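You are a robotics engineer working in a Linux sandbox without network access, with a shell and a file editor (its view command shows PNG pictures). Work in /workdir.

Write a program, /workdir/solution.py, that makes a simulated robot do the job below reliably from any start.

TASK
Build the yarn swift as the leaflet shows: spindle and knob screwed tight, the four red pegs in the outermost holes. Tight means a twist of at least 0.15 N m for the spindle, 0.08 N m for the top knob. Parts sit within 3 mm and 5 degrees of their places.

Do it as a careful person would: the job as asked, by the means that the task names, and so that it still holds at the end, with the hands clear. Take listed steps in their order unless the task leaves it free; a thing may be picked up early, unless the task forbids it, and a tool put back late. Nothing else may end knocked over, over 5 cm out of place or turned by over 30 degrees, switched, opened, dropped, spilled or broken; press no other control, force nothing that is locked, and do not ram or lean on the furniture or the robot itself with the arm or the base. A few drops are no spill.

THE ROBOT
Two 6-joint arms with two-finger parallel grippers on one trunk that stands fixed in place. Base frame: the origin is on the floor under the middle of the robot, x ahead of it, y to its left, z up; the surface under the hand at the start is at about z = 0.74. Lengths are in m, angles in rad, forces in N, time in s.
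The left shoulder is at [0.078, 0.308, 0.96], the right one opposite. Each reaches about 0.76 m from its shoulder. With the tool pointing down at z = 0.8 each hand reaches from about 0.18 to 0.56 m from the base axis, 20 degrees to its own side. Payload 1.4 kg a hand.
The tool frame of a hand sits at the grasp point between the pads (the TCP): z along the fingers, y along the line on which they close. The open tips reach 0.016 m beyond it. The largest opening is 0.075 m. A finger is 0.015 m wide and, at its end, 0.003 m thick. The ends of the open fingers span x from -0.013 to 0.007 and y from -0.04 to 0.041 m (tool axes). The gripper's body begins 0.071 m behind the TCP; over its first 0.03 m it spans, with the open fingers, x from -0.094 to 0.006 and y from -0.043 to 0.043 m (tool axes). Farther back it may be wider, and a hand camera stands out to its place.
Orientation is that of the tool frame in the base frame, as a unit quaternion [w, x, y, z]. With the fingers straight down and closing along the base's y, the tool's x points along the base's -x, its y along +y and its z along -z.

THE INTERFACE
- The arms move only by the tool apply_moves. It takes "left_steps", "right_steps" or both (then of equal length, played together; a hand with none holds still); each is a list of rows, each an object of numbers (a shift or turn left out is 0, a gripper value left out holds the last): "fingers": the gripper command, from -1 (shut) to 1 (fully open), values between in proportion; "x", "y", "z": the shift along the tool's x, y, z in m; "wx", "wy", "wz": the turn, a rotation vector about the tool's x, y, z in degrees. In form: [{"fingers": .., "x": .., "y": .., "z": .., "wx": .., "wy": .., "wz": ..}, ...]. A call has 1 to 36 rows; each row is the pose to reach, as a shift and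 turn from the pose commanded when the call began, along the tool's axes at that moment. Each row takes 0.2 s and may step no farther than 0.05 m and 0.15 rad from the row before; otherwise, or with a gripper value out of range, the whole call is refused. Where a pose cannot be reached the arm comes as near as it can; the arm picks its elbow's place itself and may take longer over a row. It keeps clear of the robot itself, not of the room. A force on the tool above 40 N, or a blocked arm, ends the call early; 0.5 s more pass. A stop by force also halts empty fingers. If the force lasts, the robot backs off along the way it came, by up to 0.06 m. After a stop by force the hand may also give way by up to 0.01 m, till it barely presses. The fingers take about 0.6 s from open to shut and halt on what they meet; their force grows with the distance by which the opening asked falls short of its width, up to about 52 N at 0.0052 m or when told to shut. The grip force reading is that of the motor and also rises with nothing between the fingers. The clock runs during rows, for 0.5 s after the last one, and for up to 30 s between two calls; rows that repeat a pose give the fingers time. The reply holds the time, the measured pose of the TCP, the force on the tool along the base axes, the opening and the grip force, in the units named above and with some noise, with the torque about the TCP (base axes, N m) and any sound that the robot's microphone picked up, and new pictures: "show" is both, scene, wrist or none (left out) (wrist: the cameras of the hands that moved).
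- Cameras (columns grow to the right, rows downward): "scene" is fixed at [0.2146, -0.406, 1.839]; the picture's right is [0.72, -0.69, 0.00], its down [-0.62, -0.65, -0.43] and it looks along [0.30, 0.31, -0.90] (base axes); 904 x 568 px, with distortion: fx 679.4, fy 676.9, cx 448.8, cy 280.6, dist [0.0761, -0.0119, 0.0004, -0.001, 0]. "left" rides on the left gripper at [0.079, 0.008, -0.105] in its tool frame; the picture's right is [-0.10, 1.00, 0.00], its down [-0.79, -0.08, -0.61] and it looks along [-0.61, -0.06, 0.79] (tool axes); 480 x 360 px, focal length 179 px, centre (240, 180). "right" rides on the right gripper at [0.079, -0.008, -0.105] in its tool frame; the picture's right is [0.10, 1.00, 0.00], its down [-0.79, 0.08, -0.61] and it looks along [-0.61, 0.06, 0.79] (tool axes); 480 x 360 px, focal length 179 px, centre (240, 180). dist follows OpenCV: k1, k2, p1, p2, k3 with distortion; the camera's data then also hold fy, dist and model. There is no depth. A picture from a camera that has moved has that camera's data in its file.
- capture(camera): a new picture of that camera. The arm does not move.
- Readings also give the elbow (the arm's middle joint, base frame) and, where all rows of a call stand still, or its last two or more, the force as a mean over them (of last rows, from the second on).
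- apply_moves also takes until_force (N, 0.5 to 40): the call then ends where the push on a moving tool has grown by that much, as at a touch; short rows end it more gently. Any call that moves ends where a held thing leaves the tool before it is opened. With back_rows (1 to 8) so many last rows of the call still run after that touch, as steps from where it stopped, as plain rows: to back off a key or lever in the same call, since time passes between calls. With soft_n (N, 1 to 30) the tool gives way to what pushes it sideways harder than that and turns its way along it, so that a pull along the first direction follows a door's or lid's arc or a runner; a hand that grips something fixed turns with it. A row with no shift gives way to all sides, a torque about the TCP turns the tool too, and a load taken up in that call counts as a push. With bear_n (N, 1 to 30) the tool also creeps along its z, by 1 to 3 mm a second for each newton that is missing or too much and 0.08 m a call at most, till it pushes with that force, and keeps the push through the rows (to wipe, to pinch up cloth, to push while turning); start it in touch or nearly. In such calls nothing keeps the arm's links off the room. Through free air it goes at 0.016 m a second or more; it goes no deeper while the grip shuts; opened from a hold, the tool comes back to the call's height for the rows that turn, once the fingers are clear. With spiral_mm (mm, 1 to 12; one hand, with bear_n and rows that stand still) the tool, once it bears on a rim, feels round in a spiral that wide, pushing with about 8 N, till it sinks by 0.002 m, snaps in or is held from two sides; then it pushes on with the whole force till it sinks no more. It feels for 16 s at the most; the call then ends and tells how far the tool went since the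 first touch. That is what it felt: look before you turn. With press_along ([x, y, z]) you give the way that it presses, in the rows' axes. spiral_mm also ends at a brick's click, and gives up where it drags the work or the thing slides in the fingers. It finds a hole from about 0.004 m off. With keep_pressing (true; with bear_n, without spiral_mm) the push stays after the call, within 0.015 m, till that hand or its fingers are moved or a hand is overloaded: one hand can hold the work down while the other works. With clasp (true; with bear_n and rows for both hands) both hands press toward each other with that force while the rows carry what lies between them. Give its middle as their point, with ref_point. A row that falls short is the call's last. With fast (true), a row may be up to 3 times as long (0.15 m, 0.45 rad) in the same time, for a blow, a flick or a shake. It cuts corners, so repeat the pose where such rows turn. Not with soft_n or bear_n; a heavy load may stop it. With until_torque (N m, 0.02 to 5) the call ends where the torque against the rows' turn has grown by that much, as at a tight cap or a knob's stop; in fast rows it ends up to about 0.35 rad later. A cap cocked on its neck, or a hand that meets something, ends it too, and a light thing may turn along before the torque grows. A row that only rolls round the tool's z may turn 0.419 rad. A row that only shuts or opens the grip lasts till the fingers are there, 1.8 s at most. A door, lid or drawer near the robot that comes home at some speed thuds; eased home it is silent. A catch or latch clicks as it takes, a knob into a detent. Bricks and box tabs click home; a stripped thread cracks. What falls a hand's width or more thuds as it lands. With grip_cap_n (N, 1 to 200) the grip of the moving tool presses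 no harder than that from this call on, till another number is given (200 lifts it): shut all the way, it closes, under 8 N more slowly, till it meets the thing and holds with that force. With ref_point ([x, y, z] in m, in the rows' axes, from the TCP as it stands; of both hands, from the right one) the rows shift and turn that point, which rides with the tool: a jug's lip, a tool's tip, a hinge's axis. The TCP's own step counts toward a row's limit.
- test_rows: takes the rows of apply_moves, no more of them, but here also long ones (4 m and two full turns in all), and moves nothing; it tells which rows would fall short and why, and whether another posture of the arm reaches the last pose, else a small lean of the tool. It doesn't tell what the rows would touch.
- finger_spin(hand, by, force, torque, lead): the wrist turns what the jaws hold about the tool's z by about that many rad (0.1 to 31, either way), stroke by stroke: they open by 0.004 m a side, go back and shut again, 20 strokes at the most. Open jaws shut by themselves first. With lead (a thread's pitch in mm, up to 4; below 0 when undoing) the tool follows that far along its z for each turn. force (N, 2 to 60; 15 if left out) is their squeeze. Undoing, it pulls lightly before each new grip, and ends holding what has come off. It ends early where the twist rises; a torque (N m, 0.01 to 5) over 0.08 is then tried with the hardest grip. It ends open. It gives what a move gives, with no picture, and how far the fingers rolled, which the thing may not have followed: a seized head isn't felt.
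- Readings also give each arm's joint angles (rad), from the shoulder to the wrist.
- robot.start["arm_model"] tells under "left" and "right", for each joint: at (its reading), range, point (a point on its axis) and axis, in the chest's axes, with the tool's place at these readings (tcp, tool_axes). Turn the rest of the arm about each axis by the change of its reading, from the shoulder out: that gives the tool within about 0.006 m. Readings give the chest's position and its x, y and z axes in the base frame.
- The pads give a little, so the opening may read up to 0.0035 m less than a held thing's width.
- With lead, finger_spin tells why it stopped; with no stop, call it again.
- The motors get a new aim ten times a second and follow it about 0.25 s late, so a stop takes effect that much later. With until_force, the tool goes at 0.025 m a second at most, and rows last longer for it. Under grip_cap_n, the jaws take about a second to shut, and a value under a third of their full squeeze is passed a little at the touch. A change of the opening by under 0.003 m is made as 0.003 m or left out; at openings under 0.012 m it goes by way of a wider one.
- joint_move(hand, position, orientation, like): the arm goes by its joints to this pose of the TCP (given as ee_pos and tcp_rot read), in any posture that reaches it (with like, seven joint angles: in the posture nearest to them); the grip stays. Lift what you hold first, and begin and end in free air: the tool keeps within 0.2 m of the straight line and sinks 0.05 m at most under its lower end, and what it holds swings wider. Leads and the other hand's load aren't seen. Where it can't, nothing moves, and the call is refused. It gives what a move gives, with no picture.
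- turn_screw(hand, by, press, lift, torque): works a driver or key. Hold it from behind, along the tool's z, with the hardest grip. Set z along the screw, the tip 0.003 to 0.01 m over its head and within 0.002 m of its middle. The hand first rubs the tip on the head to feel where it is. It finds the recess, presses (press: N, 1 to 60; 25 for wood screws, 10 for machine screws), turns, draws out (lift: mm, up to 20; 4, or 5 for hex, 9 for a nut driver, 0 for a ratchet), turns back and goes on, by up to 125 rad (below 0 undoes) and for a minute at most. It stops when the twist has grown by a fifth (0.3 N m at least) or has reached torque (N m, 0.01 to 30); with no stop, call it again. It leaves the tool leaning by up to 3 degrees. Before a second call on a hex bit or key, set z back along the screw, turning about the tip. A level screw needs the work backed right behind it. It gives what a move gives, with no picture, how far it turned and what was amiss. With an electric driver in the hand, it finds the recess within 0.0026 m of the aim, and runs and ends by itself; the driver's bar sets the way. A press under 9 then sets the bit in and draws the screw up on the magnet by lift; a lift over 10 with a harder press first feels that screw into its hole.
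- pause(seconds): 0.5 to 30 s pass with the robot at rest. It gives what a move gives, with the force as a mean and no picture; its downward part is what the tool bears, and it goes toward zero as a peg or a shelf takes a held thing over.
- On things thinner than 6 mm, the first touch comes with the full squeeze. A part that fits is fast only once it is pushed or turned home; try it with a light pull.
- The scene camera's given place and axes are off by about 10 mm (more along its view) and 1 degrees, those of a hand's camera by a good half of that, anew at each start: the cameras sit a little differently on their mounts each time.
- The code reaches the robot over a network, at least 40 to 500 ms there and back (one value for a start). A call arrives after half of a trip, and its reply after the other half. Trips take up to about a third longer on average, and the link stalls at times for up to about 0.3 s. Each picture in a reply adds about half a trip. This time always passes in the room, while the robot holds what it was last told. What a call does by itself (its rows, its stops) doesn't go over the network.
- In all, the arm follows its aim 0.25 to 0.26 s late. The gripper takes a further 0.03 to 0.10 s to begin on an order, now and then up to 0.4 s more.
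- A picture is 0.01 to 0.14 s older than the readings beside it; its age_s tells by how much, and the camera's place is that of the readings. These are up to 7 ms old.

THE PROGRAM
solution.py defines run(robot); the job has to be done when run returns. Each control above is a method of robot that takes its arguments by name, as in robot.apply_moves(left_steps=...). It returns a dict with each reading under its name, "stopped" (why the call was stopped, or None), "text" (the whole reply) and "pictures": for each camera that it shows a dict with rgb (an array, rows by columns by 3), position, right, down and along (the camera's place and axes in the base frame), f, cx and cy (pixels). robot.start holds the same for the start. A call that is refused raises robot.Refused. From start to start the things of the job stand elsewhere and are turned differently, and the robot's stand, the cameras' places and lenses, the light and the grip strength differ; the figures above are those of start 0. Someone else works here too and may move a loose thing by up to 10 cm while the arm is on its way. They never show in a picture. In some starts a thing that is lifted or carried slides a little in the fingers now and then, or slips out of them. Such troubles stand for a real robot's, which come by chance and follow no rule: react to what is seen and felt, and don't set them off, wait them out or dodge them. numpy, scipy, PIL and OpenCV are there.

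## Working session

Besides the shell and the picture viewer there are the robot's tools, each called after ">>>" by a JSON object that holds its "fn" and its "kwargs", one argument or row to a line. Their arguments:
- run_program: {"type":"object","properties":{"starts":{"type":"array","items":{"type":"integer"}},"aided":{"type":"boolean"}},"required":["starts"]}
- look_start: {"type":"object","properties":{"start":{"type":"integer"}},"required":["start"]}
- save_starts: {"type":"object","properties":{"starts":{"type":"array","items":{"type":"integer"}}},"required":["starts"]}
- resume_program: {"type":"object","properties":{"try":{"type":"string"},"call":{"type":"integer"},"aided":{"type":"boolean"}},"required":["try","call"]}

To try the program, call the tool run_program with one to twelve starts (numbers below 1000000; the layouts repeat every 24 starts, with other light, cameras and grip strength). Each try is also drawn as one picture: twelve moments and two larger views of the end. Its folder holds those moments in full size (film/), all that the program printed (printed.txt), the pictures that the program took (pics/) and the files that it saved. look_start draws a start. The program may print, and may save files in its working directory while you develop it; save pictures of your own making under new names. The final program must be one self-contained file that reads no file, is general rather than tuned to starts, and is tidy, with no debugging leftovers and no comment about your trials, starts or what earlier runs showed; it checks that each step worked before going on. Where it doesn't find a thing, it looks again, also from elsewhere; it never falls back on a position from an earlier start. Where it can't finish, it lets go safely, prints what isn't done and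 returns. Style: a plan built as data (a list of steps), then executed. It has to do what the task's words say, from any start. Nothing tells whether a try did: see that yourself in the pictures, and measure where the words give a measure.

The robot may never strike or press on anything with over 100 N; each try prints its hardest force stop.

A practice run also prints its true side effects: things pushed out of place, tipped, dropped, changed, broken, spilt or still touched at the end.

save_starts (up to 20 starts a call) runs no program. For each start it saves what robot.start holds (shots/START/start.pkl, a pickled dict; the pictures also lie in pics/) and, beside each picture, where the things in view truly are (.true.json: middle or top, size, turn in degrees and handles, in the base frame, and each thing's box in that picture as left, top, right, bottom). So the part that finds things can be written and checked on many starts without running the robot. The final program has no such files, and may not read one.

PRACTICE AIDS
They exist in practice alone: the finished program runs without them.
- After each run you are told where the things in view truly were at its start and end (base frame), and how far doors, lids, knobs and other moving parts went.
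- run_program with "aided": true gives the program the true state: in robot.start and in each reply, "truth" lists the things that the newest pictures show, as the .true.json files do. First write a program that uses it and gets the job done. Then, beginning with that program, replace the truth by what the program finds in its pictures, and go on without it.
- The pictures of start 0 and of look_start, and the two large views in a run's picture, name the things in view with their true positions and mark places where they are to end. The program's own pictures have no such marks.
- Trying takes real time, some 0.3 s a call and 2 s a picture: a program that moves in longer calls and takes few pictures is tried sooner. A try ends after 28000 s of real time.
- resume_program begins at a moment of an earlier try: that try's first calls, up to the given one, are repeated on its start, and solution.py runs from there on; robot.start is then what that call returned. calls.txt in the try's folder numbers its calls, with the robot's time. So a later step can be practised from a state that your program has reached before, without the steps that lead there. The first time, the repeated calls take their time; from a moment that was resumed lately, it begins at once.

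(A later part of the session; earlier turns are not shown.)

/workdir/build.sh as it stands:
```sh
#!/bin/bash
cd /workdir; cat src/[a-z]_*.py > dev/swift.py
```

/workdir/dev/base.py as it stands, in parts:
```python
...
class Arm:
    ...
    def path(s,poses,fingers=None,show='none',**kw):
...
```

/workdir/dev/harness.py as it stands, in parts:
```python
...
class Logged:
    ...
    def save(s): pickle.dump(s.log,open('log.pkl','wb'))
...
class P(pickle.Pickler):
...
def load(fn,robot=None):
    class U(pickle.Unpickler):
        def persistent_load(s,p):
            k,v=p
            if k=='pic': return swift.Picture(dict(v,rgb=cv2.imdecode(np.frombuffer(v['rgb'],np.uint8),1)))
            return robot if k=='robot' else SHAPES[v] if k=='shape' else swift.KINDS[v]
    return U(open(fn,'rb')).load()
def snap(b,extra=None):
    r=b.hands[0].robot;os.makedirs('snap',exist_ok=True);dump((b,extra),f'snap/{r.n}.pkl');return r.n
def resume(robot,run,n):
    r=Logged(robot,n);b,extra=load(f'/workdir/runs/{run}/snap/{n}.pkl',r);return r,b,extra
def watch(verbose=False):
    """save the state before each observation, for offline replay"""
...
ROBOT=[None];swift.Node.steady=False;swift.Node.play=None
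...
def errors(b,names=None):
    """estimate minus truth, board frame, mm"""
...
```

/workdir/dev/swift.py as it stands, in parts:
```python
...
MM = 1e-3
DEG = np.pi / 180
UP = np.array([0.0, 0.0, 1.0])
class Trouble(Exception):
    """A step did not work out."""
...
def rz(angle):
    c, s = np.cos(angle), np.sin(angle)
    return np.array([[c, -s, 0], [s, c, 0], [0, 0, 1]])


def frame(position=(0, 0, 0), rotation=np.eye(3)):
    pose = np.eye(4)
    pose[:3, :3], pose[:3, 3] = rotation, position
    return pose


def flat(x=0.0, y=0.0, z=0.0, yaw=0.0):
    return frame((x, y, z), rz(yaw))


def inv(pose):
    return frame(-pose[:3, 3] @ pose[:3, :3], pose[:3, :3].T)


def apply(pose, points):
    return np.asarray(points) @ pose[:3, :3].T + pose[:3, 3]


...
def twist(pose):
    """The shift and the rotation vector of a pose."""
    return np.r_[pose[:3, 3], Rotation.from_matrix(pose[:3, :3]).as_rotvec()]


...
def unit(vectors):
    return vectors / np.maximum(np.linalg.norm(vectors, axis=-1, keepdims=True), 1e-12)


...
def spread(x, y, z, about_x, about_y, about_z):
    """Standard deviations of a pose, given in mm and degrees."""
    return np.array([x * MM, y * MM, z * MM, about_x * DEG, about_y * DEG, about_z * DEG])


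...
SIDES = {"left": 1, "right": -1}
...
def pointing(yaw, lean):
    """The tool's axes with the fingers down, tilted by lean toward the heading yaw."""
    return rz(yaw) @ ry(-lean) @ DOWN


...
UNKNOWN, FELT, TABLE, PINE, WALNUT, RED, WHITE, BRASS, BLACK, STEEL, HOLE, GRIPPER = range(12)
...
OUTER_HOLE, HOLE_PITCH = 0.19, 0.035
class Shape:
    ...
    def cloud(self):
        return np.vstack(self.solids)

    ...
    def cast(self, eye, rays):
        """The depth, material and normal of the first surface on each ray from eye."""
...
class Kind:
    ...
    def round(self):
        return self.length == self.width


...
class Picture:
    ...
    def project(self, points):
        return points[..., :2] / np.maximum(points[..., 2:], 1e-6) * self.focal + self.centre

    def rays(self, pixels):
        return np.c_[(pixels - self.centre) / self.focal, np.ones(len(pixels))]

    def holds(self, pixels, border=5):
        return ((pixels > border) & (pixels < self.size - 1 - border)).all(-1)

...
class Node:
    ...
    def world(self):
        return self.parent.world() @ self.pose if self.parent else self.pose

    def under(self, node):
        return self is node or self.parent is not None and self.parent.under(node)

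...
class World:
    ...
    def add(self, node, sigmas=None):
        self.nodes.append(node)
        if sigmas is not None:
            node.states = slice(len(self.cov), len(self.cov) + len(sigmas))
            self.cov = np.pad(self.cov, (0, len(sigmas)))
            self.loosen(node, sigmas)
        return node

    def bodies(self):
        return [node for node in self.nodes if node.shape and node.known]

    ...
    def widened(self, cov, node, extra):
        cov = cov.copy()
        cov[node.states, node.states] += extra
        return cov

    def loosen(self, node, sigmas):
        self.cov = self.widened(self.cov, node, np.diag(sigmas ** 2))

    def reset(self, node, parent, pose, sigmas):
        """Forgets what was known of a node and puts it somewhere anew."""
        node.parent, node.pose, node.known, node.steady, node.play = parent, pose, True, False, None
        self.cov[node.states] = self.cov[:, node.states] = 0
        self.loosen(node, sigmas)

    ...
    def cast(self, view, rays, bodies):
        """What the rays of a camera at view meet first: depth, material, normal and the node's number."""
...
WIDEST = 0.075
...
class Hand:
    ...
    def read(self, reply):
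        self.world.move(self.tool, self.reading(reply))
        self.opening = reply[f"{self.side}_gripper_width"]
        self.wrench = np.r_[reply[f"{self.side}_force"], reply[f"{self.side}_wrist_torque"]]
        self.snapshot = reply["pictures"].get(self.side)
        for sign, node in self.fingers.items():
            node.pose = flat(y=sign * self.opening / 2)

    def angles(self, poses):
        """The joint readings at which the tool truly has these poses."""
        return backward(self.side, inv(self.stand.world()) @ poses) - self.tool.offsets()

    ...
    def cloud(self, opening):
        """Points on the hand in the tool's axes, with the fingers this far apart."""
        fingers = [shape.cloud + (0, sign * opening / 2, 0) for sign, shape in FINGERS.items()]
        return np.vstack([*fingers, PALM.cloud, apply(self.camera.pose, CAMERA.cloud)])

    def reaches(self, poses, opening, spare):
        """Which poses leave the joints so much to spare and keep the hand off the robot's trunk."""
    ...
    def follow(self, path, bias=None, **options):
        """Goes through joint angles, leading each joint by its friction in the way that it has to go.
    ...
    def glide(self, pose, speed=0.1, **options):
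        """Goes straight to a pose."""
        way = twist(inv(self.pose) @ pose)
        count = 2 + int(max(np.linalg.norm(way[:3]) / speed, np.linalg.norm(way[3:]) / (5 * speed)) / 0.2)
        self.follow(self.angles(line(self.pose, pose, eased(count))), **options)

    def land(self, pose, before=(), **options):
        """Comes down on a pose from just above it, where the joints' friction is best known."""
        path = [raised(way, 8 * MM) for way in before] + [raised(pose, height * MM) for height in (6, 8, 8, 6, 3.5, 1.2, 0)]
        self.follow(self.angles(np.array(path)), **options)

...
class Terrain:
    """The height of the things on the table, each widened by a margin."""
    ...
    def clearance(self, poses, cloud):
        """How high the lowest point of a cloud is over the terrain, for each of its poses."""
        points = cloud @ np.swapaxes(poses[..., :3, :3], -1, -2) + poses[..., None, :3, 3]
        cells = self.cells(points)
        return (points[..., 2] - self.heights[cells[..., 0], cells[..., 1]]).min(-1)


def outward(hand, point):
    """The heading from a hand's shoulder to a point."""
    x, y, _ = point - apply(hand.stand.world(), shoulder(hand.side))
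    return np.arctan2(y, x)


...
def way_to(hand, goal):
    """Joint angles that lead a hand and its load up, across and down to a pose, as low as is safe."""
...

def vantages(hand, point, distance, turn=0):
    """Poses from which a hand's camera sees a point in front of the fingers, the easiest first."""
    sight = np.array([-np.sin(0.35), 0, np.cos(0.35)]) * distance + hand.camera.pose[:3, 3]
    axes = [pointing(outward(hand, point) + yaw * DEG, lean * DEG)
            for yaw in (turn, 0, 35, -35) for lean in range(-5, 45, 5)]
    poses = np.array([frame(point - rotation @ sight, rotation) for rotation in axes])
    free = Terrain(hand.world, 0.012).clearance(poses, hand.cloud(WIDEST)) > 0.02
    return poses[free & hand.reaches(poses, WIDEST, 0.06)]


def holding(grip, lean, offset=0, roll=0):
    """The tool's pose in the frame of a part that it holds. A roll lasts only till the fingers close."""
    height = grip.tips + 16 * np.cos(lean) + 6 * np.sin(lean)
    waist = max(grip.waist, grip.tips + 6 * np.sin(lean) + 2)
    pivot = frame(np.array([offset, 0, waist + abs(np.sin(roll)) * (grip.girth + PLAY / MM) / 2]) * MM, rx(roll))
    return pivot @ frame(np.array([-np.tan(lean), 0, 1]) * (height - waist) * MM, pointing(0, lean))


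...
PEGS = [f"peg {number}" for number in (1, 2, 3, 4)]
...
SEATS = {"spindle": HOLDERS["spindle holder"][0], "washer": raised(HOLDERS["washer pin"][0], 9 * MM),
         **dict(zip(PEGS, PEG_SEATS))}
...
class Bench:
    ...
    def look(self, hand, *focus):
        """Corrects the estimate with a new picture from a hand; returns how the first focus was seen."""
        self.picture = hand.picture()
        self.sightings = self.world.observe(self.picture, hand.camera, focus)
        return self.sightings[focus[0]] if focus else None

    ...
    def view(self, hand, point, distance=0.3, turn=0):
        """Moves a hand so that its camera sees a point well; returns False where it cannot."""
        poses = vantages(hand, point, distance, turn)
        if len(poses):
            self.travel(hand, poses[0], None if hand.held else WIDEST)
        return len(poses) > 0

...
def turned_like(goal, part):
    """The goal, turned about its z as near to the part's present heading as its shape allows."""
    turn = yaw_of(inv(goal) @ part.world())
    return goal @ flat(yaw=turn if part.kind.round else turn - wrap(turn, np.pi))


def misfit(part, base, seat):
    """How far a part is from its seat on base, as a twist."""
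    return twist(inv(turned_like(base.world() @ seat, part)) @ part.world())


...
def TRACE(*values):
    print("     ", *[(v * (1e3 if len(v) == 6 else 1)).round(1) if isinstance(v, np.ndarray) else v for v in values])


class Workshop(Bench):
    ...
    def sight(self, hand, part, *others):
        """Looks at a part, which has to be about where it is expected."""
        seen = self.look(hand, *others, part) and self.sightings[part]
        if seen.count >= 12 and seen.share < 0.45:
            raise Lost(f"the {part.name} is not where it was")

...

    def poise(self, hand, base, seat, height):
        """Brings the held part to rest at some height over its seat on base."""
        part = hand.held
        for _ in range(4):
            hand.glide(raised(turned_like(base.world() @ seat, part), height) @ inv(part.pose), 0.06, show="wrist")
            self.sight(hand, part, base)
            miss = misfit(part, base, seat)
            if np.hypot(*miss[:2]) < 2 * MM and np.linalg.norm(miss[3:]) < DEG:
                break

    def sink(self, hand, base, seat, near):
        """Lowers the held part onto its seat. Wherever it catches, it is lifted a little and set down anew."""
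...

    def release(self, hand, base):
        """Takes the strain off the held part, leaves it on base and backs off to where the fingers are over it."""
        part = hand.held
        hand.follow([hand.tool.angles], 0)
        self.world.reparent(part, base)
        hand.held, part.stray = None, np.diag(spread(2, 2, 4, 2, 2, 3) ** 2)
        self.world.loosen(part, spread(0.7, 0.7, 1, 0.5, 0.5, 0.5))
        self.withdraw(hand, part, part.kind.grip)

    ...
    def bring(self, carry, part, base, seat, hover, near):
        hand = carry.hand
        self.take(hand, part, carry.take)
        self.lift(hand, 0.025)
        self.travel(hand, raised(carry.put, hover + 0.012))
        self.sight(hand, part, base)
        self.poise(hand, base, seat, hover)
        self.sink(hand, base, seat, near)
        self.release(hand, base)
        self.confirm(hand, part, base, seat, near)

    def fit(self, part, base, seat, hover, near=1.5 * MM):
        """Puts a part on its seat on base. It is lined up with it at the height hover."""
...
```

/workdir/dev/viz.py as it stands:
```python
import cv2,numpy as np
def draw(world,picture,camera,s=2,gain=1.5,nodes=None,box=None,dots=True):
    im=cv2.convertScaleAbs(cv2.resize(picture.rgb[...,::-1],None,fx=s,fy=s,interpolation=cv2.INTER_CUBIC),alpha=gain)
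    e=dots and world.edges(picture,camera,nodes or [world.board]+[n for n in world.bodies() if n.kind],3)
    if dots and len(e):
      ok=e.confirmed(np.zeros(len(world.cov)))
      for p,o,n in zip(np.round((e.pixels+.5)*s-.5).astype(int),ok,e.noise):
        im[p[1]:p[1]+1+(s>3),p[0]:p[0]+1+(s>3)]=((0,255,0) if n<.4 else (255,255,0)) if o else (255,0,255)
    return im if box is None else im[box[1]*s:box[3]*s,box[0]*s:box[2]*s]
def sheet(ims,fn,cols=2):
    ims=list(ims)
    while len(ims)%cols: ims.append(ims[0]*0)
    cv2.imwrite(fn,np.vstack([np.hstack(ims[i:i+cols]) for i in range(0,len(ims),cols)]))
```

View /workdir/tmp/w.png

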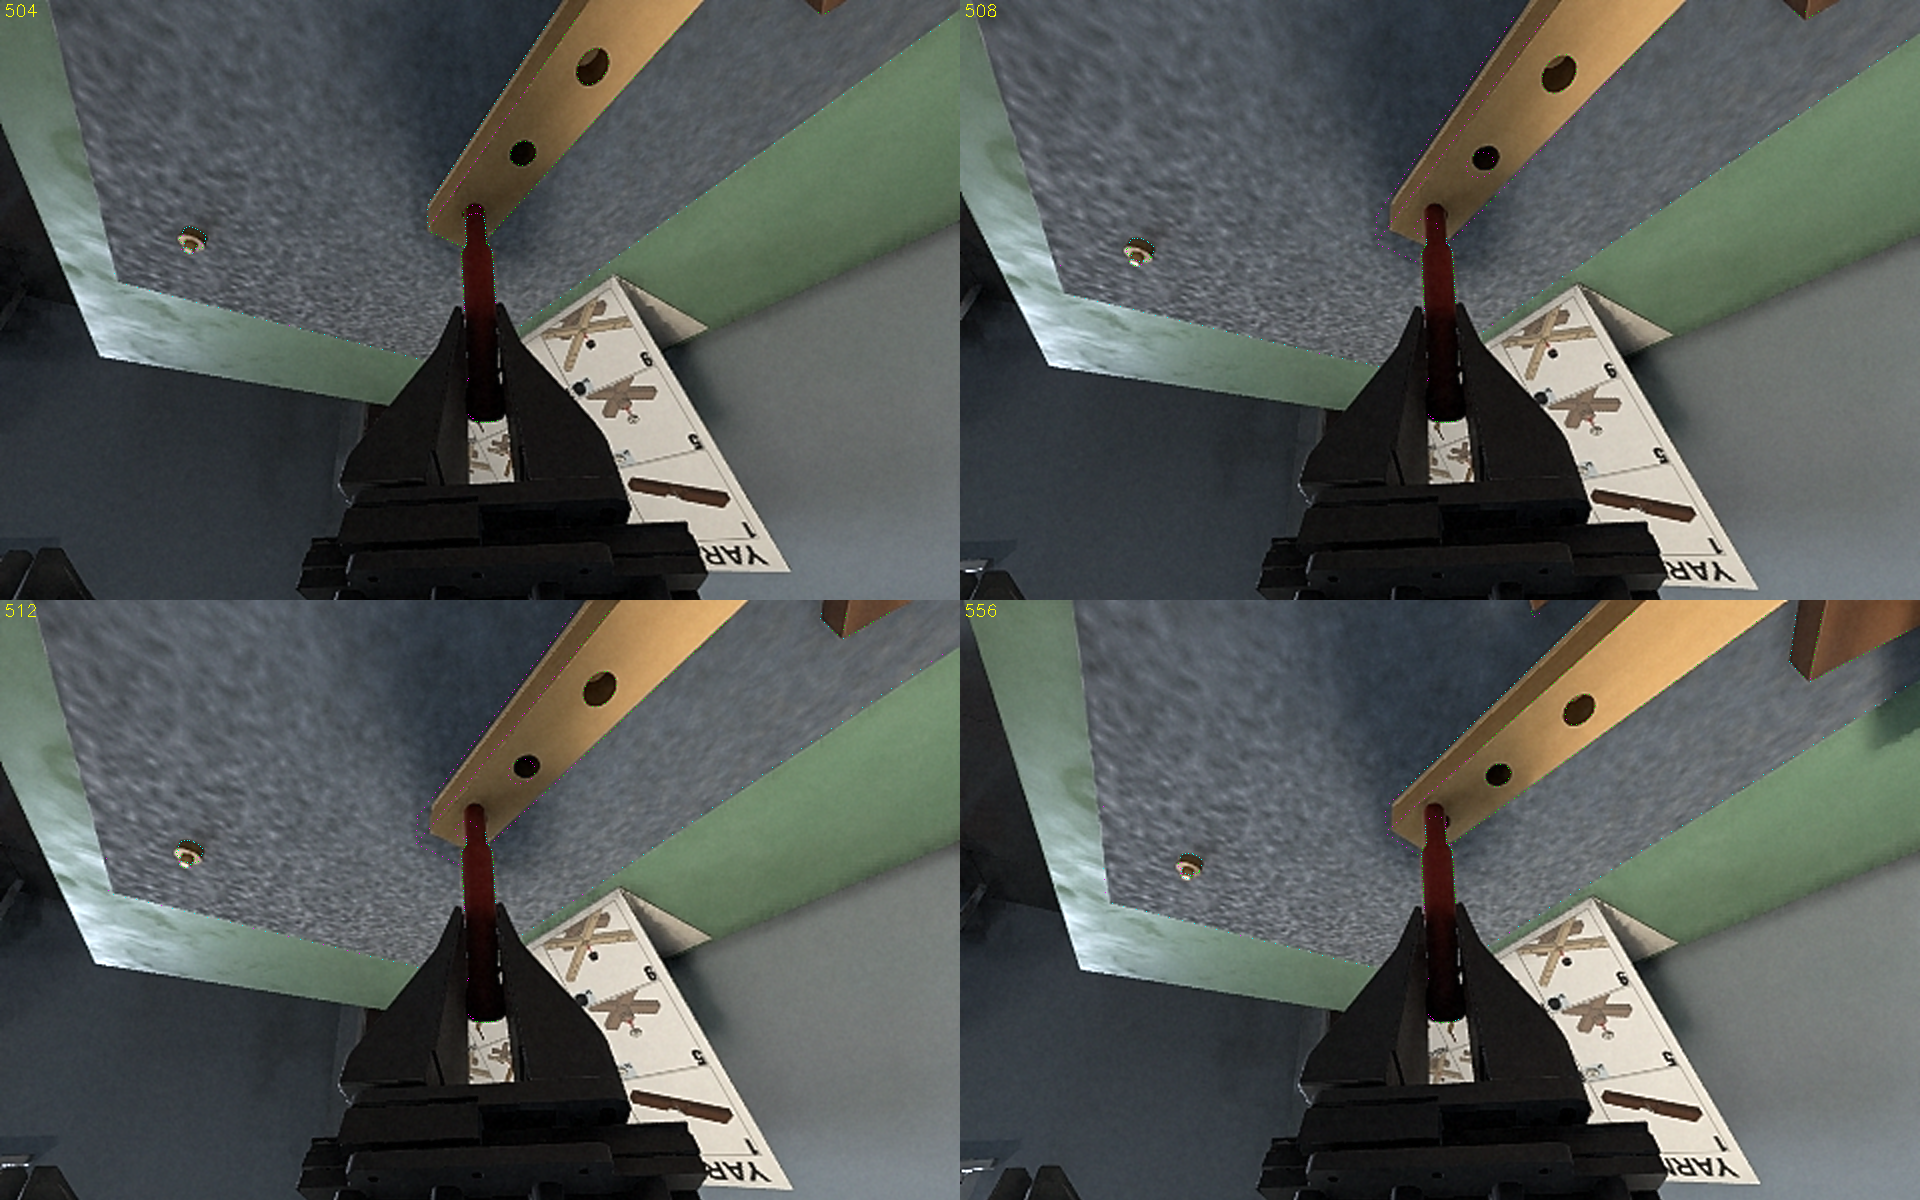

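```bash
cd /workdir && ls runs/039_start9/snap; head -30 runs/039_start9/printed.txt | cut -c1-250; python - <<'E'
import pickle,numpy as np
L=pickle.load(open('runs/039_start9/log.pkl','rb'))
for n,name,kw,r in L:
    tr=r.get('truth')
    if tr and n<503:
        tr=tr['things'] if isinstance(tr,dict) else tr
        print(n,[(t['centre'],t.get('tilt')) for t in tr if t['name'] in('skein peg',) and t['centre'][0]<.53 and t['centre'][1]<.3])
E
```

```text
496.pkl
556.pkl
      steer [ -13.3  -12.2    0.4   -1.2   -0.1 -301. ]
   look[480] all 0.83 tool [ 1.1 -2.2  0.1  0.7  4.   4.8] upper arm 134 1.00
   look[481] all 0.84 tool [ 0.1 -0.1 -0.9  1.3 -0.3  1.6] upper arm 123 1.00
   look[482] all 0.83 tool [-0.   0.1 -0.4 -1.4 -1.9 -0.5] upper arm 106 0.96
      shut [ 1.9 -1.   1.6]
      shut [-1.   0.   0.5]
      [ 5.1 -4.   0.2] [ 9.7 -8.4  1.7]
   look[488] all 0.83 tool [ 2.  -0.5  0.3  4.3  1.   5.6] studded foot 94 0.96 upper arm 124 0.99
      steer [ -9.6  -9.6   0.4  -1.9   1.  -66.9]
   look[489] all 0.85 tool [-0.2  1.  -0.6 -0.   1.5 -0.8] upper arm 133 0.99
   look[490] all 0.81 tool [ 0.2  0.6 -0.6  0.3 -0.4  2.6] upper arm 123 1.00
   look[491] all 0.77 tool [ 0.5 -0.3 -0.4  0.6 -0.3  0.9] upper arm 105 0.96
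      shut [-0.2  0.2  0.2]
      [ 4.7 -3.  -0.5] [ 9.  -7.6  1.3]
   look[496] all 0.83 tool [ 0.9 -0.1  0.6  1.9  3.1  2.3] studded foot 80 1.00 upper arm 125 1.00
      steer [-9.7 -9.4  0.4 -2.9  1.6 -1.9]
== lower arm 496 43 [([0.56, 0.325, 0.796], -90.0, 0), ([0.49, 0.325, 0.796], -90.0, 0), ([0.56, 0.27, 0.796], -90.0, 0), ([0.498, 0.267, 0.796], -89.0, 13)] [([0.43, 0.11, 0.825], -90.0, 0)] [([0.43, 0.11, 0.764], -111.0, 0)] studd [-1, 0, -1] lower
[-0.   -0.08  0.07]
      carry peg 1 left 1.52 1.52 False
   look[497] all 0.88 tool [ 0.9 -2.3  0.9  8.1  2.3  0.8] peg 1 82 0.85
   look[498] all 0.93 tool [-1.   1.1 -0.5  1.1 -0.3 -2.4] peg 1 86 0.78
   look[499] all 0.89 tool [-0.2 -0.1 -0.2  1.   1.4  2.3] peg 1 62 0.79
      shut [ 1.5 -0.3  1.5]
      shut [-0.7  0.7 -0.1]
   look[502] all 0.92 tool [ 0.8 -0.8  1.   5.5  2.2  0.1] peg 1 75 0.85
   look[503] all 0.93 tool [ 1.4  2.2 -0.5 -4.3  4.2 -5.5] lower arm 130 0.99 peg 1 87 0.83
   look[504] all 0.94 tool [ 0.4 -0.2 -0.1 -0.3  0.8  0.2] lower arm 136 0.99 peg 1 86 0.84
   look[508] all 0.63 tool [ 0.  -1.1 -1.8 -8.8  3.2  0.2] lower arm 148 0.26 peg 1 68 0.88
   look[512] all 0.67 tool [ 0.5  0.  -2.1 -9.8  4.7 -5.7] lower arm 150 0.39 peg 1 68 0.84
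   look[516] all 0.74 tool [ 0.7 -0.6 -2.3 -6.2  4.1 -1.9] lower arm 152 0.64 peg 1 72 0.88
480 [([0.499, 0.268, 0.796], 13)]
481 [([0.499, 0.268, 0.796], 13)]
482 [([0.499, 0.268, 0.796], 13)]
483 [([0.499, 0.268, 0.796], 13)]
484 [([0.499, 0.268, 0.796], 13)]
485 [([0.498, 0.267, 0.796], 13)]
486 [([0.498, 0.267, 0.796], 13)]
487 [([0.498, 0.267, 0.796], 13)]
488 [([0.498, 0.267, 0.796], 13)]
489 [([0.498, 0.267, 0.796], 13)]
490 [([0.498, 0.267, 0.796], 13)]
491 [([0.498, 0.267, 0.796], 13)]
492 [([0.498, 0.267, 0.796], 13)]
493 [([0.498, 0.267, 0.796], 13)]
494 [([0.498, 0.267, 0.796], 13)]
495 [([0.498, 0.267, 0.796], 13)]
496 [([0.498, 0.267, 0.796], 13)]
497 [([0.498, 0.267, 0.796], 13)]
498 [([0.498, 0.267, 0.796], 13)]
499 [([0.498, 0.267, 0.796], 13)]
500 [([0.498, 0.267, 0.796], 13)]
501 [([0.498, 0.268, 0.796], 12)]
502 [([0.499, 0.268, 0.819], 13)]
```

```bash
cd /workdir && python - <<'E'
p='src/e_planning.py';s=open(p).read()
old=s[s.index('def vantages('):s.index('def holding(')]
new='''def vantages(hand, point, distances, turns):
    """Poses from which a hand's camera sees a point in front of the fingers, the easiest first."""
    sights = [np.array([-np.sin(0.35), 0, np.cos(0.35)]) * distance + hand.camera.pose[:3, 3] for distance in distances]
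    axes = [pointing(outward(hand, point) + turn * DEG, lean * DEG) for turn in turns for lean in range(-5, 50, 5)]
    poses = np.array([frame(point - rotation @ sight, rotation) for sight in sights for rotation in axes])
    free = Terrain(hand.world, 0.012).clearance(poses, hand.cloud(WIDEST)) > 0.02
    return poses[free & hand.reaches(poses, WIDEST, 0.06)]


def side_vantage(hand, busy, point):
    """The pose, clear of the busy hand, from which a hand best sees how far a point is from the busy one's camera."""
    aside = rz(outward(busy, point) + SIDES[hand.side] * np.pi / 2)[:, 0]
    border = max((apply(busy.pose, busy.cloud(busy.opening)) @ aside).max(), point @ aside + 0.05) + 0.04
    depth = unit(point - busy.camera.world()[:3, 3])

    def merit(pose):
        ray = point - apply(pose, hand.camera.pose[:3, 3])
        return np.linalg.norm(np.cross(ray, depth)) / (ray @ ray)

    poses = vantages(hand, point, np.arange(0.2, 0.45, 0.04), (0, 20, -20, 40, -40))
    return max((pose for pose in poses if (apply(pose, hand.cloud(WIDEST)) @ aside).min() > border), key=merit, default=None)


'''
s=s.replace(old,new);open(p,'w').write(s)
p='src/f_bench.py';s=open(p).read()
s=s.replace("poses = vantages(hand, point, distance, turn)","poses = vantages(hand, point, [distance], (turn, 0, 35, -35))")
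open(p,'w').write(s)
p='src/g_skills.py';s=open(p).read()
s=s.replace('''    def poise(self''','''    def witness(self, hand, base, seat):
        """Measures the held part anew with both cameras, as one alone hardly tells how far away it is."""
        part, other = hand.held, self.other(hand)
        pose = side_vantage(other, hand, part.world()[:3, 3])
        if pose is None:
            return
        if np.linalg.norm(twist(inv(pose) @ other.pose)[:3]) > 0.05:
            other.follow(way_to(other, pose), opening=WIDEST, show="wrist")
        self.world.cov, part.steady = self.world.widened(self.world.cov, part, part.stray / 4), False
        self.look(other, base, part)
        self.sight(hand, part, base)
        part.steady = part.kind.round
        TRACE("witness", misfit(part, base, seat), (pose @ other.camera.pose - part.world())[:3, 3] * 1e3)

    def poise(self''')
s=s.replace('''    def release(self''','''    def plunge(self, hand, base, seat, hover):
        """Lines the held peg up with its hole and pushes it in. The arm dips under a peg that misses."""
        part, drift = hand.held, np.zeros(3)

        def over(height):
            return frame(height * UP - drift) @ turned_like(base.world() @ seat, part) @ inv(part.pose)

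        for attempt in range(24):
            if attempt % 3 == 0:
                self.witness(hand, base, seat)
                self.poise(hand, base, seat, hover + 3 * MM)
            log = []
            for _ in range(6):
                hand.land(over(hover))
                miss = (part.world() - base.world() @ seat)[:3, 3] * [1, 1, 0]
                log.append((misfit(part, base, seat)[:3] * 1e3).round(1).tolist())
                if np.linalg.norm(miss) < 0.6 * MM:
                    break
                drift = np.clip(drift + 0.5 * miss, -3 * MM, 3 * MM)
            hand.follow(hand.angles(np.array([over(height) for height in np.linspace(hover, -10 * MM, 13)[1:]])), 0)
            TRACE("plunge", *log, misfit(part, base, seat), hand.wrench[:3])
            if misfit(part, base, seat)[2] < -MM:
                hand.glide(over(0), 0.03)
                return
            hand.glide(over(hover + 5 * MM), 0.06, show="wrist")
            self.world.loosen(base if base.stray is not None else base.parent, spread(0.3, 0.3, 0, 0.1, 0.1, 1))
            self.sight(hand, part, base)
        raise Trouble(f"the {part.name} does not go home")

    def release(self''')
s=s.replace('''        self.poise(hand, base, seat, hover)
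        self.sink(hand, base, seat, near)
''','''        if base.kind and base.kind.material == PINE and part.kind.round:
            self.plunge(hand, base, seat, hover)
        else:
            self.poise(hand, base, seat, hover)
            self.sink(hand, base, seat, near)
''')
open(p,'w').write(s)
E
./build.sh; cat > solution.py <<'E'
import sys,time; sys.path.insert(0,'/workdir/dev')
from swift import *
from harness import *
def tr(name): 
    return [(t['centre'],t['yaw'],t['tilt']) for t in ROBOT[0].seen[name]]
def run(robot):
    robot,b,_=resume(robot,'039_start9',496);ROBOT[0]=robot;W=b.world;watch(True);P=b.parts;base=P['studded foot'];arms=[P['lower arm'],P['upper arm']]
    t0=time.time()
    def done(k): print('==',k,snap(b),round(time.time()-t0),tr('skein peg'),tr('lower arm'),tr('studded foot'),errors(b,[k,'studded foot']))
    try:
        for k in PEGS:
            W.reset(P[k],W.board,SEATS[k],spread(.7,.7,.1,1.5,1.5,0));P[k].stray=None
        holes=[(a,flat(x=s*OUTER_HOLE,z=-.002)) for a in arms for s in (1,-1)]
        holes.sort(key=lambda h:(h[0].world()@h[1])[1,3])
        for k,(a,seat) in list(zip(PEGS,holes))[:2]:
            print((a.world()@seat)[:3,3])
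            b.fit(P[k],a,seat,.023);done(k)
    except Trouble as e: print(e)
    finally: robot.save();print(robot.n);snap(b)
E
```

```text
(no output)
```

>>> {"fn": "resume_program", "kwargs": {
  "try": "039_start9",
  "call": 496,
  "aided": true
}}

```text
start 9: the program ran to its end; ended at 1232 s after 26 calls; force stops 0; side effects: none; picture: runs/040_start9/film.png
truly, at the start (base frame, m): studded foot middle [0.485, 0.0, 0.763], turned -90.0 degrees; cross foot middle [0.475, -0.335, 0.758], turned 0.0 degrees; wooden collar middle [0.576, -0.112, 0.768], turned 89.0 degrees; bearing ring middle [0.472, -0.403, 0.744], turned 140.0 degrees; lower arm middle [0.278, 0.0, 0.757], turned -90.0 degrees; upper arm middle [0.338, 0.0, 0.757], turned -90.0 degrees; brass washer middle [0.305, -0.27, 0.758], turned -90.0 degrees; skein peg middle [0.56, 0.325, 0.796], turned -90.0 degrees; skein peg middle [0.49, 0.325, 0.796], turned -90.0 degrees; skein peg middle [0.56, 0.27, 0.796], turned -90.0 degrees; skein peg middle [0.49, 0.27, 0.796], turned -90.0 degrees; spindle middle [0.56, 0.19, 0.788], turned -90.0 degrees; top knob middle [0.45, -0.255, 0.757], turned -90.0 degrees; tea towel middle [0.402, 0.501, 0.76], its own corners [[0.445, 0.488, 0.741], [0.481, 0.608, 0.742], [0.404, 0.588, 0.742], [0.287, 0.444, 0.741]], 24% lying open; work board middle [0.43, 0.0, 0.752], turned -90.0 degrees
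truly, at the end (base frame, m): studded foot middle [0.43, 0.11, 0.764], turned -111.0 degrees; cross foot middle [0.43, 0.11, 0.758], turned -20.0 degrees; wooden collar middle [0.43, 0.11, 0.788], turned 88.0 degrees; lower arm middle [0.43, 0.11, 0.825], turned -89.0 degrees; upper arm middle [0.43, 0.11, 0.825], turned -178.0 degrees; skein peg middle [0.56, 0.325, 0.796], turned -90.0 degrees; skein peg middle [0.49, 0.325, 0.796], turned -90.0 degrees; skein peg middle [0.56, 0.27, 0.796], turned -90.0 degrees; skein peg middle [0.433, -0.08, 0.868], turned -137.0 degrees; top knob middle [0.43, 0.11, 0.848], turned -73.0 degrees; work board middle [0.43, 0.0, 0.752], turned -90.0 degrees; swift leaflet middle [0.731, -0.335, 0.873], turned -90.0 degrees
[-0.   -0.08  0.07]
      carry peg 1 left 1.51 1.51 False
   look[497] all 0.90 tool [ 1.  -2.5  0.9  6.4  3.1  0.6] peg 1 82 0.85
   look[498] all 0.93 tool [-0.9  1.7 -0.3  3.5 -0.4 -2.9] peg 1 86 0.73
   look[499] all 0.88 tool [-0.3 -0.2 -0.4  2.7  1.2 -0.7] peg 1 59 0.71
      shut [ 0.  -0.2 -0.1]
   look[501] all 0.93 tool [ 0.6 -0.4  1.2  3.7  2.6  0.5] peg 1 80 0.88
   look[502] all 0.95 tool [ 1.6  1.9 -0.6 -4.7  5.  -2.5] lower arm 129 1.00 peg 1 86 0.84
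   look[503] all 0.77 tool [ 0.  -0.4 -1.1  4.5 -1.7  3.9] lower arm 78 0.74 peg 1 56 0.95 STRAYED
   look[504] all 0.94 tool [-0.  -0.  -0.1  0.2 -0.6  0.8] lower arm 128 1.00 peg 1 85 0.86
      witness [ -4.6  -0.7  39.4   5.1 177.8  -0.5] [-156.8 -201.1  118.1]
   look[505] all 0.92 tool [ 2.  -1.   0.2 -1.4  5.8  1.3] lower arm 138 0.99 peg 1 85 0.84
   look[506] all 0.92 tool [ 0.  -0.2 -0.3  0.9 -0.4 -0.5] lower arm 136 0.99 peg 1 85 0.85
      plunge [-0.1, -1.2, 22.7] [-0.6, 2.0, 21.5] [0.8, -0.9, 22.0] [0.4, 0.9, 23.8] [-0.0, -1.7, 23.8] [0.2, 0.8, 23.3] [  8.8   4.4   6.7   9.1 -37.9   0.2] [-0.8  1.4  5.4]
   look[514] all 0.92 tool [ 1.4  1.6  0.6 -0.4  3.7 -1.3] lower arm 134 1.00 peg 1 85 0.85
      plunge [0.0, 1.3, 22.3] [-0.2, -0.6, 23.5] [-0.1, 0.5, 21.7] [ 1.9  0.  -3.9  2.6 -9.6  0. ] [ 0.4 -1.6  4.1]
   look[522] all 0.90 tool [ 1.6  0.2 -0.4 -0.   5.1 -1.7] lower arm 87 1.00 peg 1 121 0.83
      left [-1.   0.1  5.4 -2.1 -9.1 -0. ] 121 0.83
the peg 1 does not sit right
522
```

```bash
cd /workdir && cat > dev/tl.py <<'E'
"""tl.py run n0 n1 names...: truth timeline"""
import pickle,numpy as np,sys,glob
run,n0,n1,*names=sys.argv[1:]
L=pickle.load(open(glob.glob(f'/workdir/runs/{run}*/log.pkl')[0],'rb'))
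for n,name,kw,r in L:
    if int(n0)<=n<=int(n1) and name!='capture':
        tr=r.get('truth') or []
        tr=tr['things'] if isinstance(tr,dict) else tr
        s='left' if 'left_steps' in kw or kw.get('hand')=='left' else 'right'
        print(n,s[0],np.round(r[s+'_force'],1),r[s+'_wrist_torque'][2],r[s+'_gripper_width'],*[f"{t['name'][:7]} {[round(c*1e3) for c in t['centre']]} {t.get('yaw')} {t.get('tilt')};" for t in tr if any(k in t['name'] for k in names) and not(t['name']=='skein peg' and t['centre'][2]<.8 and t['tilt']<3)],r['stopped'] or '')
E
python dev/tl.py 040 506 522 peg 'lower arm'; python dev/show.py 040 503 522 -s 2 -c 2
```

```text
506 l [-1.3  0.6 -0.7] 0.05 0.013 lower a [430, 110, 825] -90.0 0; skein p [431, -80, 885] -139.0 1; 
507 l [ 0.2 -0.1  1.3] 0.01 0.013 lower a [430, 110, 825] -90.0 0; skein p [431, -81, 883] -139.0 0; 
508 l [ 0.5 -1.1  1. ] 0.03 0.013 lower a [430, 110, 825] -90.0 0; skein p [432, -79, 882] -139.0 1; 
509 l [-2.2  1.7  0.6] -0.02 0.013 lower a [430, 110, 825] -90.0 0; skein p [432, -80, 882] -139.0 0; 
510 l [-0.2  0.1  0.7] -0.02 0.013 lower a [430, 110, 825] -90.0 0; skein p [432, -80, 884] -139.0 1; 
511 l [-0.1  0.6  1.7] 0.01 0.013 lower a [430, 110, 825] -90.0 0; skein p [431, -80, 884] -139.0 0; 
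512 l [-0.9 -0.3  1.3] 0.02 0.013 lower a [430, 110, 825] -90.0 0; skein p [432, -80, 883] -139.0 0; 
513 l [-0.8  1.4  5.4] -0.04 0.013 lower a [430, 109, 826] -87.0 5; skein p [440, -81, 867] -138.0 3; 
514 l [ 1.5 -0.9 -1.2] -0.01 0.013 lower a [430, 110, 825] -89.0 0; skein p [432, -80, 889] -138.0 1; 
515 l [0.1 0.3 1.3] -0.01 0.013 lower a [430, 110, 825] -89.0 0; skein p [433, -79, 883] -138.0 1; 
516 l [-0.4  0.7  1.3] -0.02 0.013 lower a [430, 110, 825] -89.0 0; skein p [432, -80, 884] -138.0 0; 
517 l [-0.2 -0.1  1.2] -0.02 0.013 lower a [430, 110, 825] -89.0 0; skein p [432, -80, 882] -138.0 0; 
518 l [ 0.4 -1.6  4.1] -0.03 0.013 lower a [430, 109, 826] -89.0 4; skein p [433, -81, 856] -138.0 1; 
519 l [-0.3 -0.3 -2. ] 0.03 0.013 lower a [430, 110, 826] -89.0 3; skein p [432, -80, 859] -138.0 0; 
520 l [ 1.5 -1.6 -0.6] 0.01 0.013 lower a [430, 109, 826] -89.0 3; skein p [433, -81, 860] -138.0 1; 
521 l [ 0.6 -0.7 -0.9] -0.01 0.027 lower a [430, 110, 825] -89.0 0; skein p [433, -80, 868] -137.0 0; 
522 l [ 0.8  0.4 -2.3] -0.02 0.027 lower a [430, 110, 825] -89.0 0; skein p [433, -80, 868] -137.0 0; 
503 {'board': (40, 0.95), 'lower arm': (78, 0.74), 'upper arm': (125, 0.75), 'peg 1': (56, 0.95, 'S'), 'peg 3': (26, 0.58), 'peg 4': (28, 0.39)}
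522 {'board': (68, 0.94), 'washer pin': (35, 0.8), 'lower arm': (87, 1.0), 'peg 1': (121, 0.83)}
```

View /workdir/tmp/w.png

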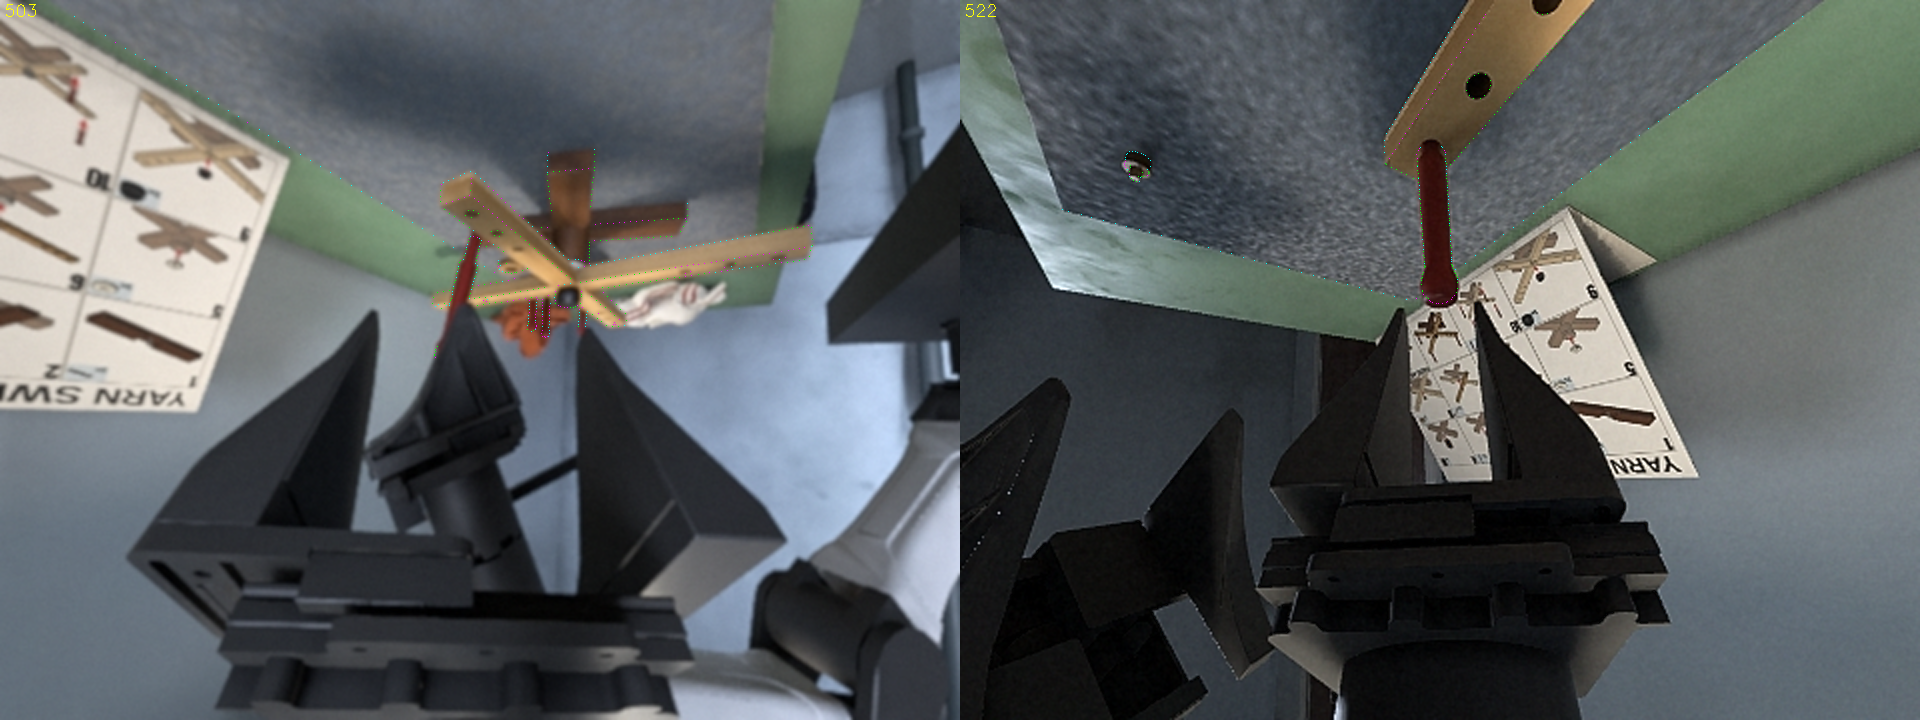

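```bash
cd /workdir && ls tmp | head -80; ls runs/040_start9/pics | head -30; cat start0/pics/000_scene.json | head -c 1500; ls start0 start0/pics
```

```text
a.png
a.py
all0.png
all1.png
b.py
body.pkl
crop.py
errfit.py
errfit2.py
fing.pkl
fing2.pkl
finger.py
finger2.py
kin.py
leaf.png
means.pkl
poses1.pkl
poses8.pkl
poses9.pkl
s1.png
s2.png
sheet.py
sol_fit.py
t.py
t1.py
t2.py
t3.py
t4.py
t5.py
t6.py
t7.py
t8.py
t9.py
w.png
w1.png
x.pkl
570_left.json
570_left.png
571_left.json
571_left.png
572_left.json
572_left.png
573_left.json
573_left.png
575_left.json
575_left.png
576_left.json
576_left.png
577_right.json
577_right.png
578_left.json
578_left.png
579_left.json
579_left.png
580_left.json
580_left.png
589_left.json
589_left.png
597_left.json
597_left.png
{"position": [0.2146, -0.406, 1.839], "right": [0.7215, -0.6924, 0.0], "down": [-0.6235, -0.6496, -0.435], "along": [0.3012, 0.3139, -0.9004], "f": 679.4, "cx": 448.8, "cy": 280.6, "fy": 676.9, "dist": [0.0761, -0.0119, 0.0004, -0.001, 0], "model": "radial", "age_s": 0.039}start0:
pics

start0/pics:
000_left.json
000_left.png
000_right.json
000_right.png
000_scene.json
000_scene.png
```

View /workdir/runs/040_start9/film.png

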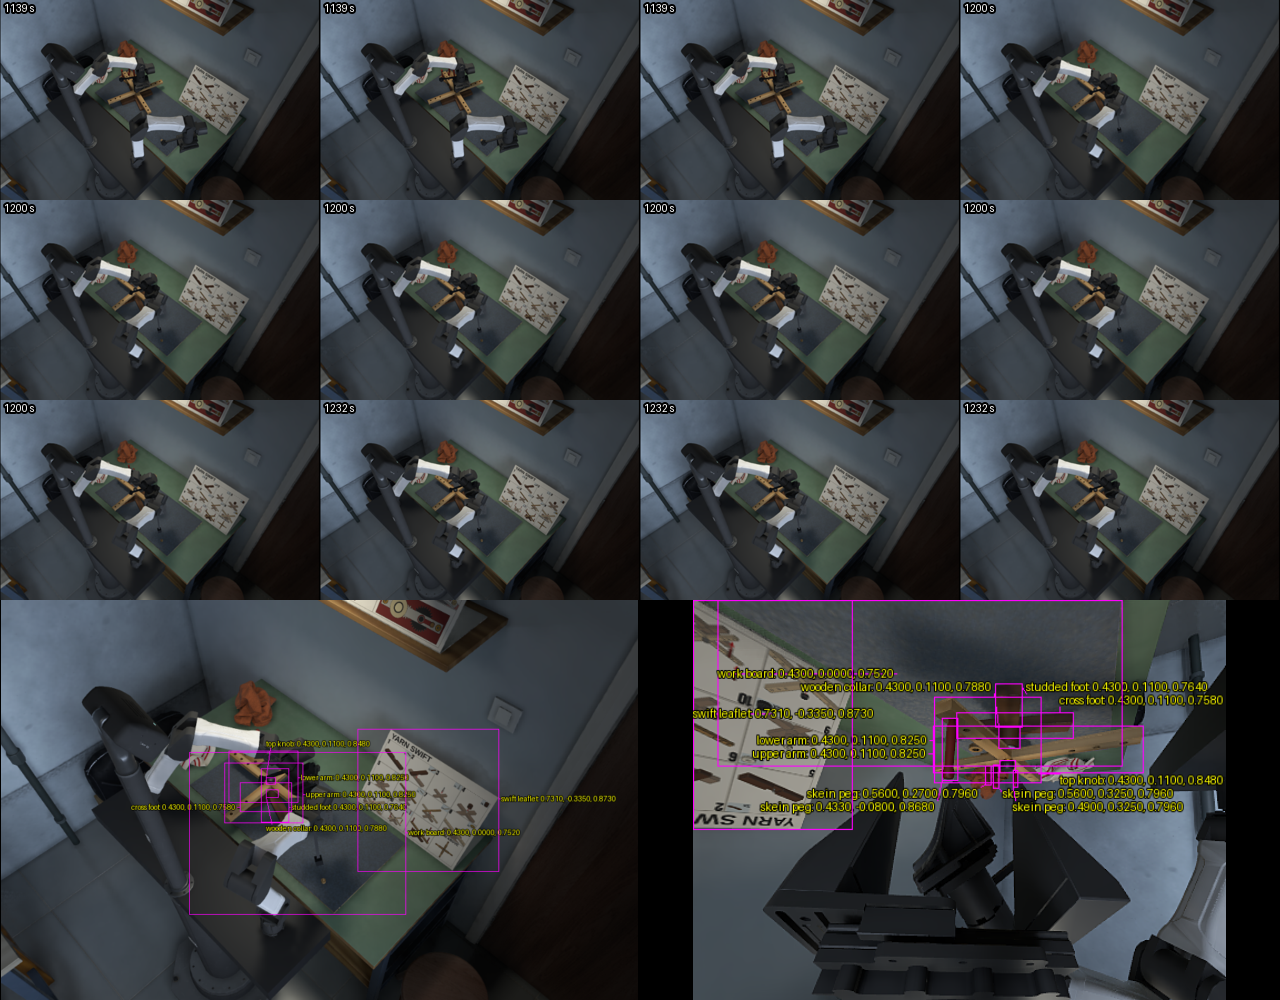

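```bash
cd /workdir && python - <<'E'
import sys,glob; sys.path.insert(0,'dev')
from harness import *
from swift import *
from viz import sheet
# find pictures where a hole is seen most nearly from straight above and close
best=[]
for f in glob.glob('runs/0[234]*/obs/*.pkl'):
    try: W,pic,cam,focus=load(f)
    except Exception as e: continue
    V=cam.world()
    for n in W.nodes:
        if n.name in('lower arm','upper arm') and n.known:
            for x in (-.19,-.155,-.12,.12,.155,.19):
                p=apply(n.world(),[x,0,.018]);d=V[:3,3]-p;q=apply(inv(V),p);px=pic.project(q)
                if q[2]>.02 and pic.holds(px,20) and np.linalg.norm(d)<.2 and np.isinf(W.cast(V,pic.rays(px[None]),[k for k in W.bodies() if not k.under(W.board)])[0][0]):
                    best.append((np.degrees(np.arccos(d[2]/np.linalg.norm(d))),np.linalg.norm(d),f,px,x,round(n.world()[2,3],3)))
best.sort(key=lambda b:b[0]);ims=[];seen=set()
for a,d,f,px,x,z in best:
    k=(round(a/4),z>.03,abs(x))
    if k in seen: continue
    seen.add(k);W,pic,cam,focus=load(f);u,v=px.round().astype(int)
    im=(np.clip(pic.rgb[v-18:v+18,u-18:u+18]/255,0,1)**.6*255).astype(np.uint8)[...,::-1];im=cv2.resize(im,(288,288),interpolation=cv2.INTER_CUBIC)
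    cv2.putText(im,f'{a:.0f}deg {d*1e3:.0f}mm x{x} z{z}',(3,14),0,.5,(255,255,0),1);ims.append(im)
    if len(ims)==15:break
sheet(ims,'tmp/w.png',5)
E
```

```text
(no output)
```

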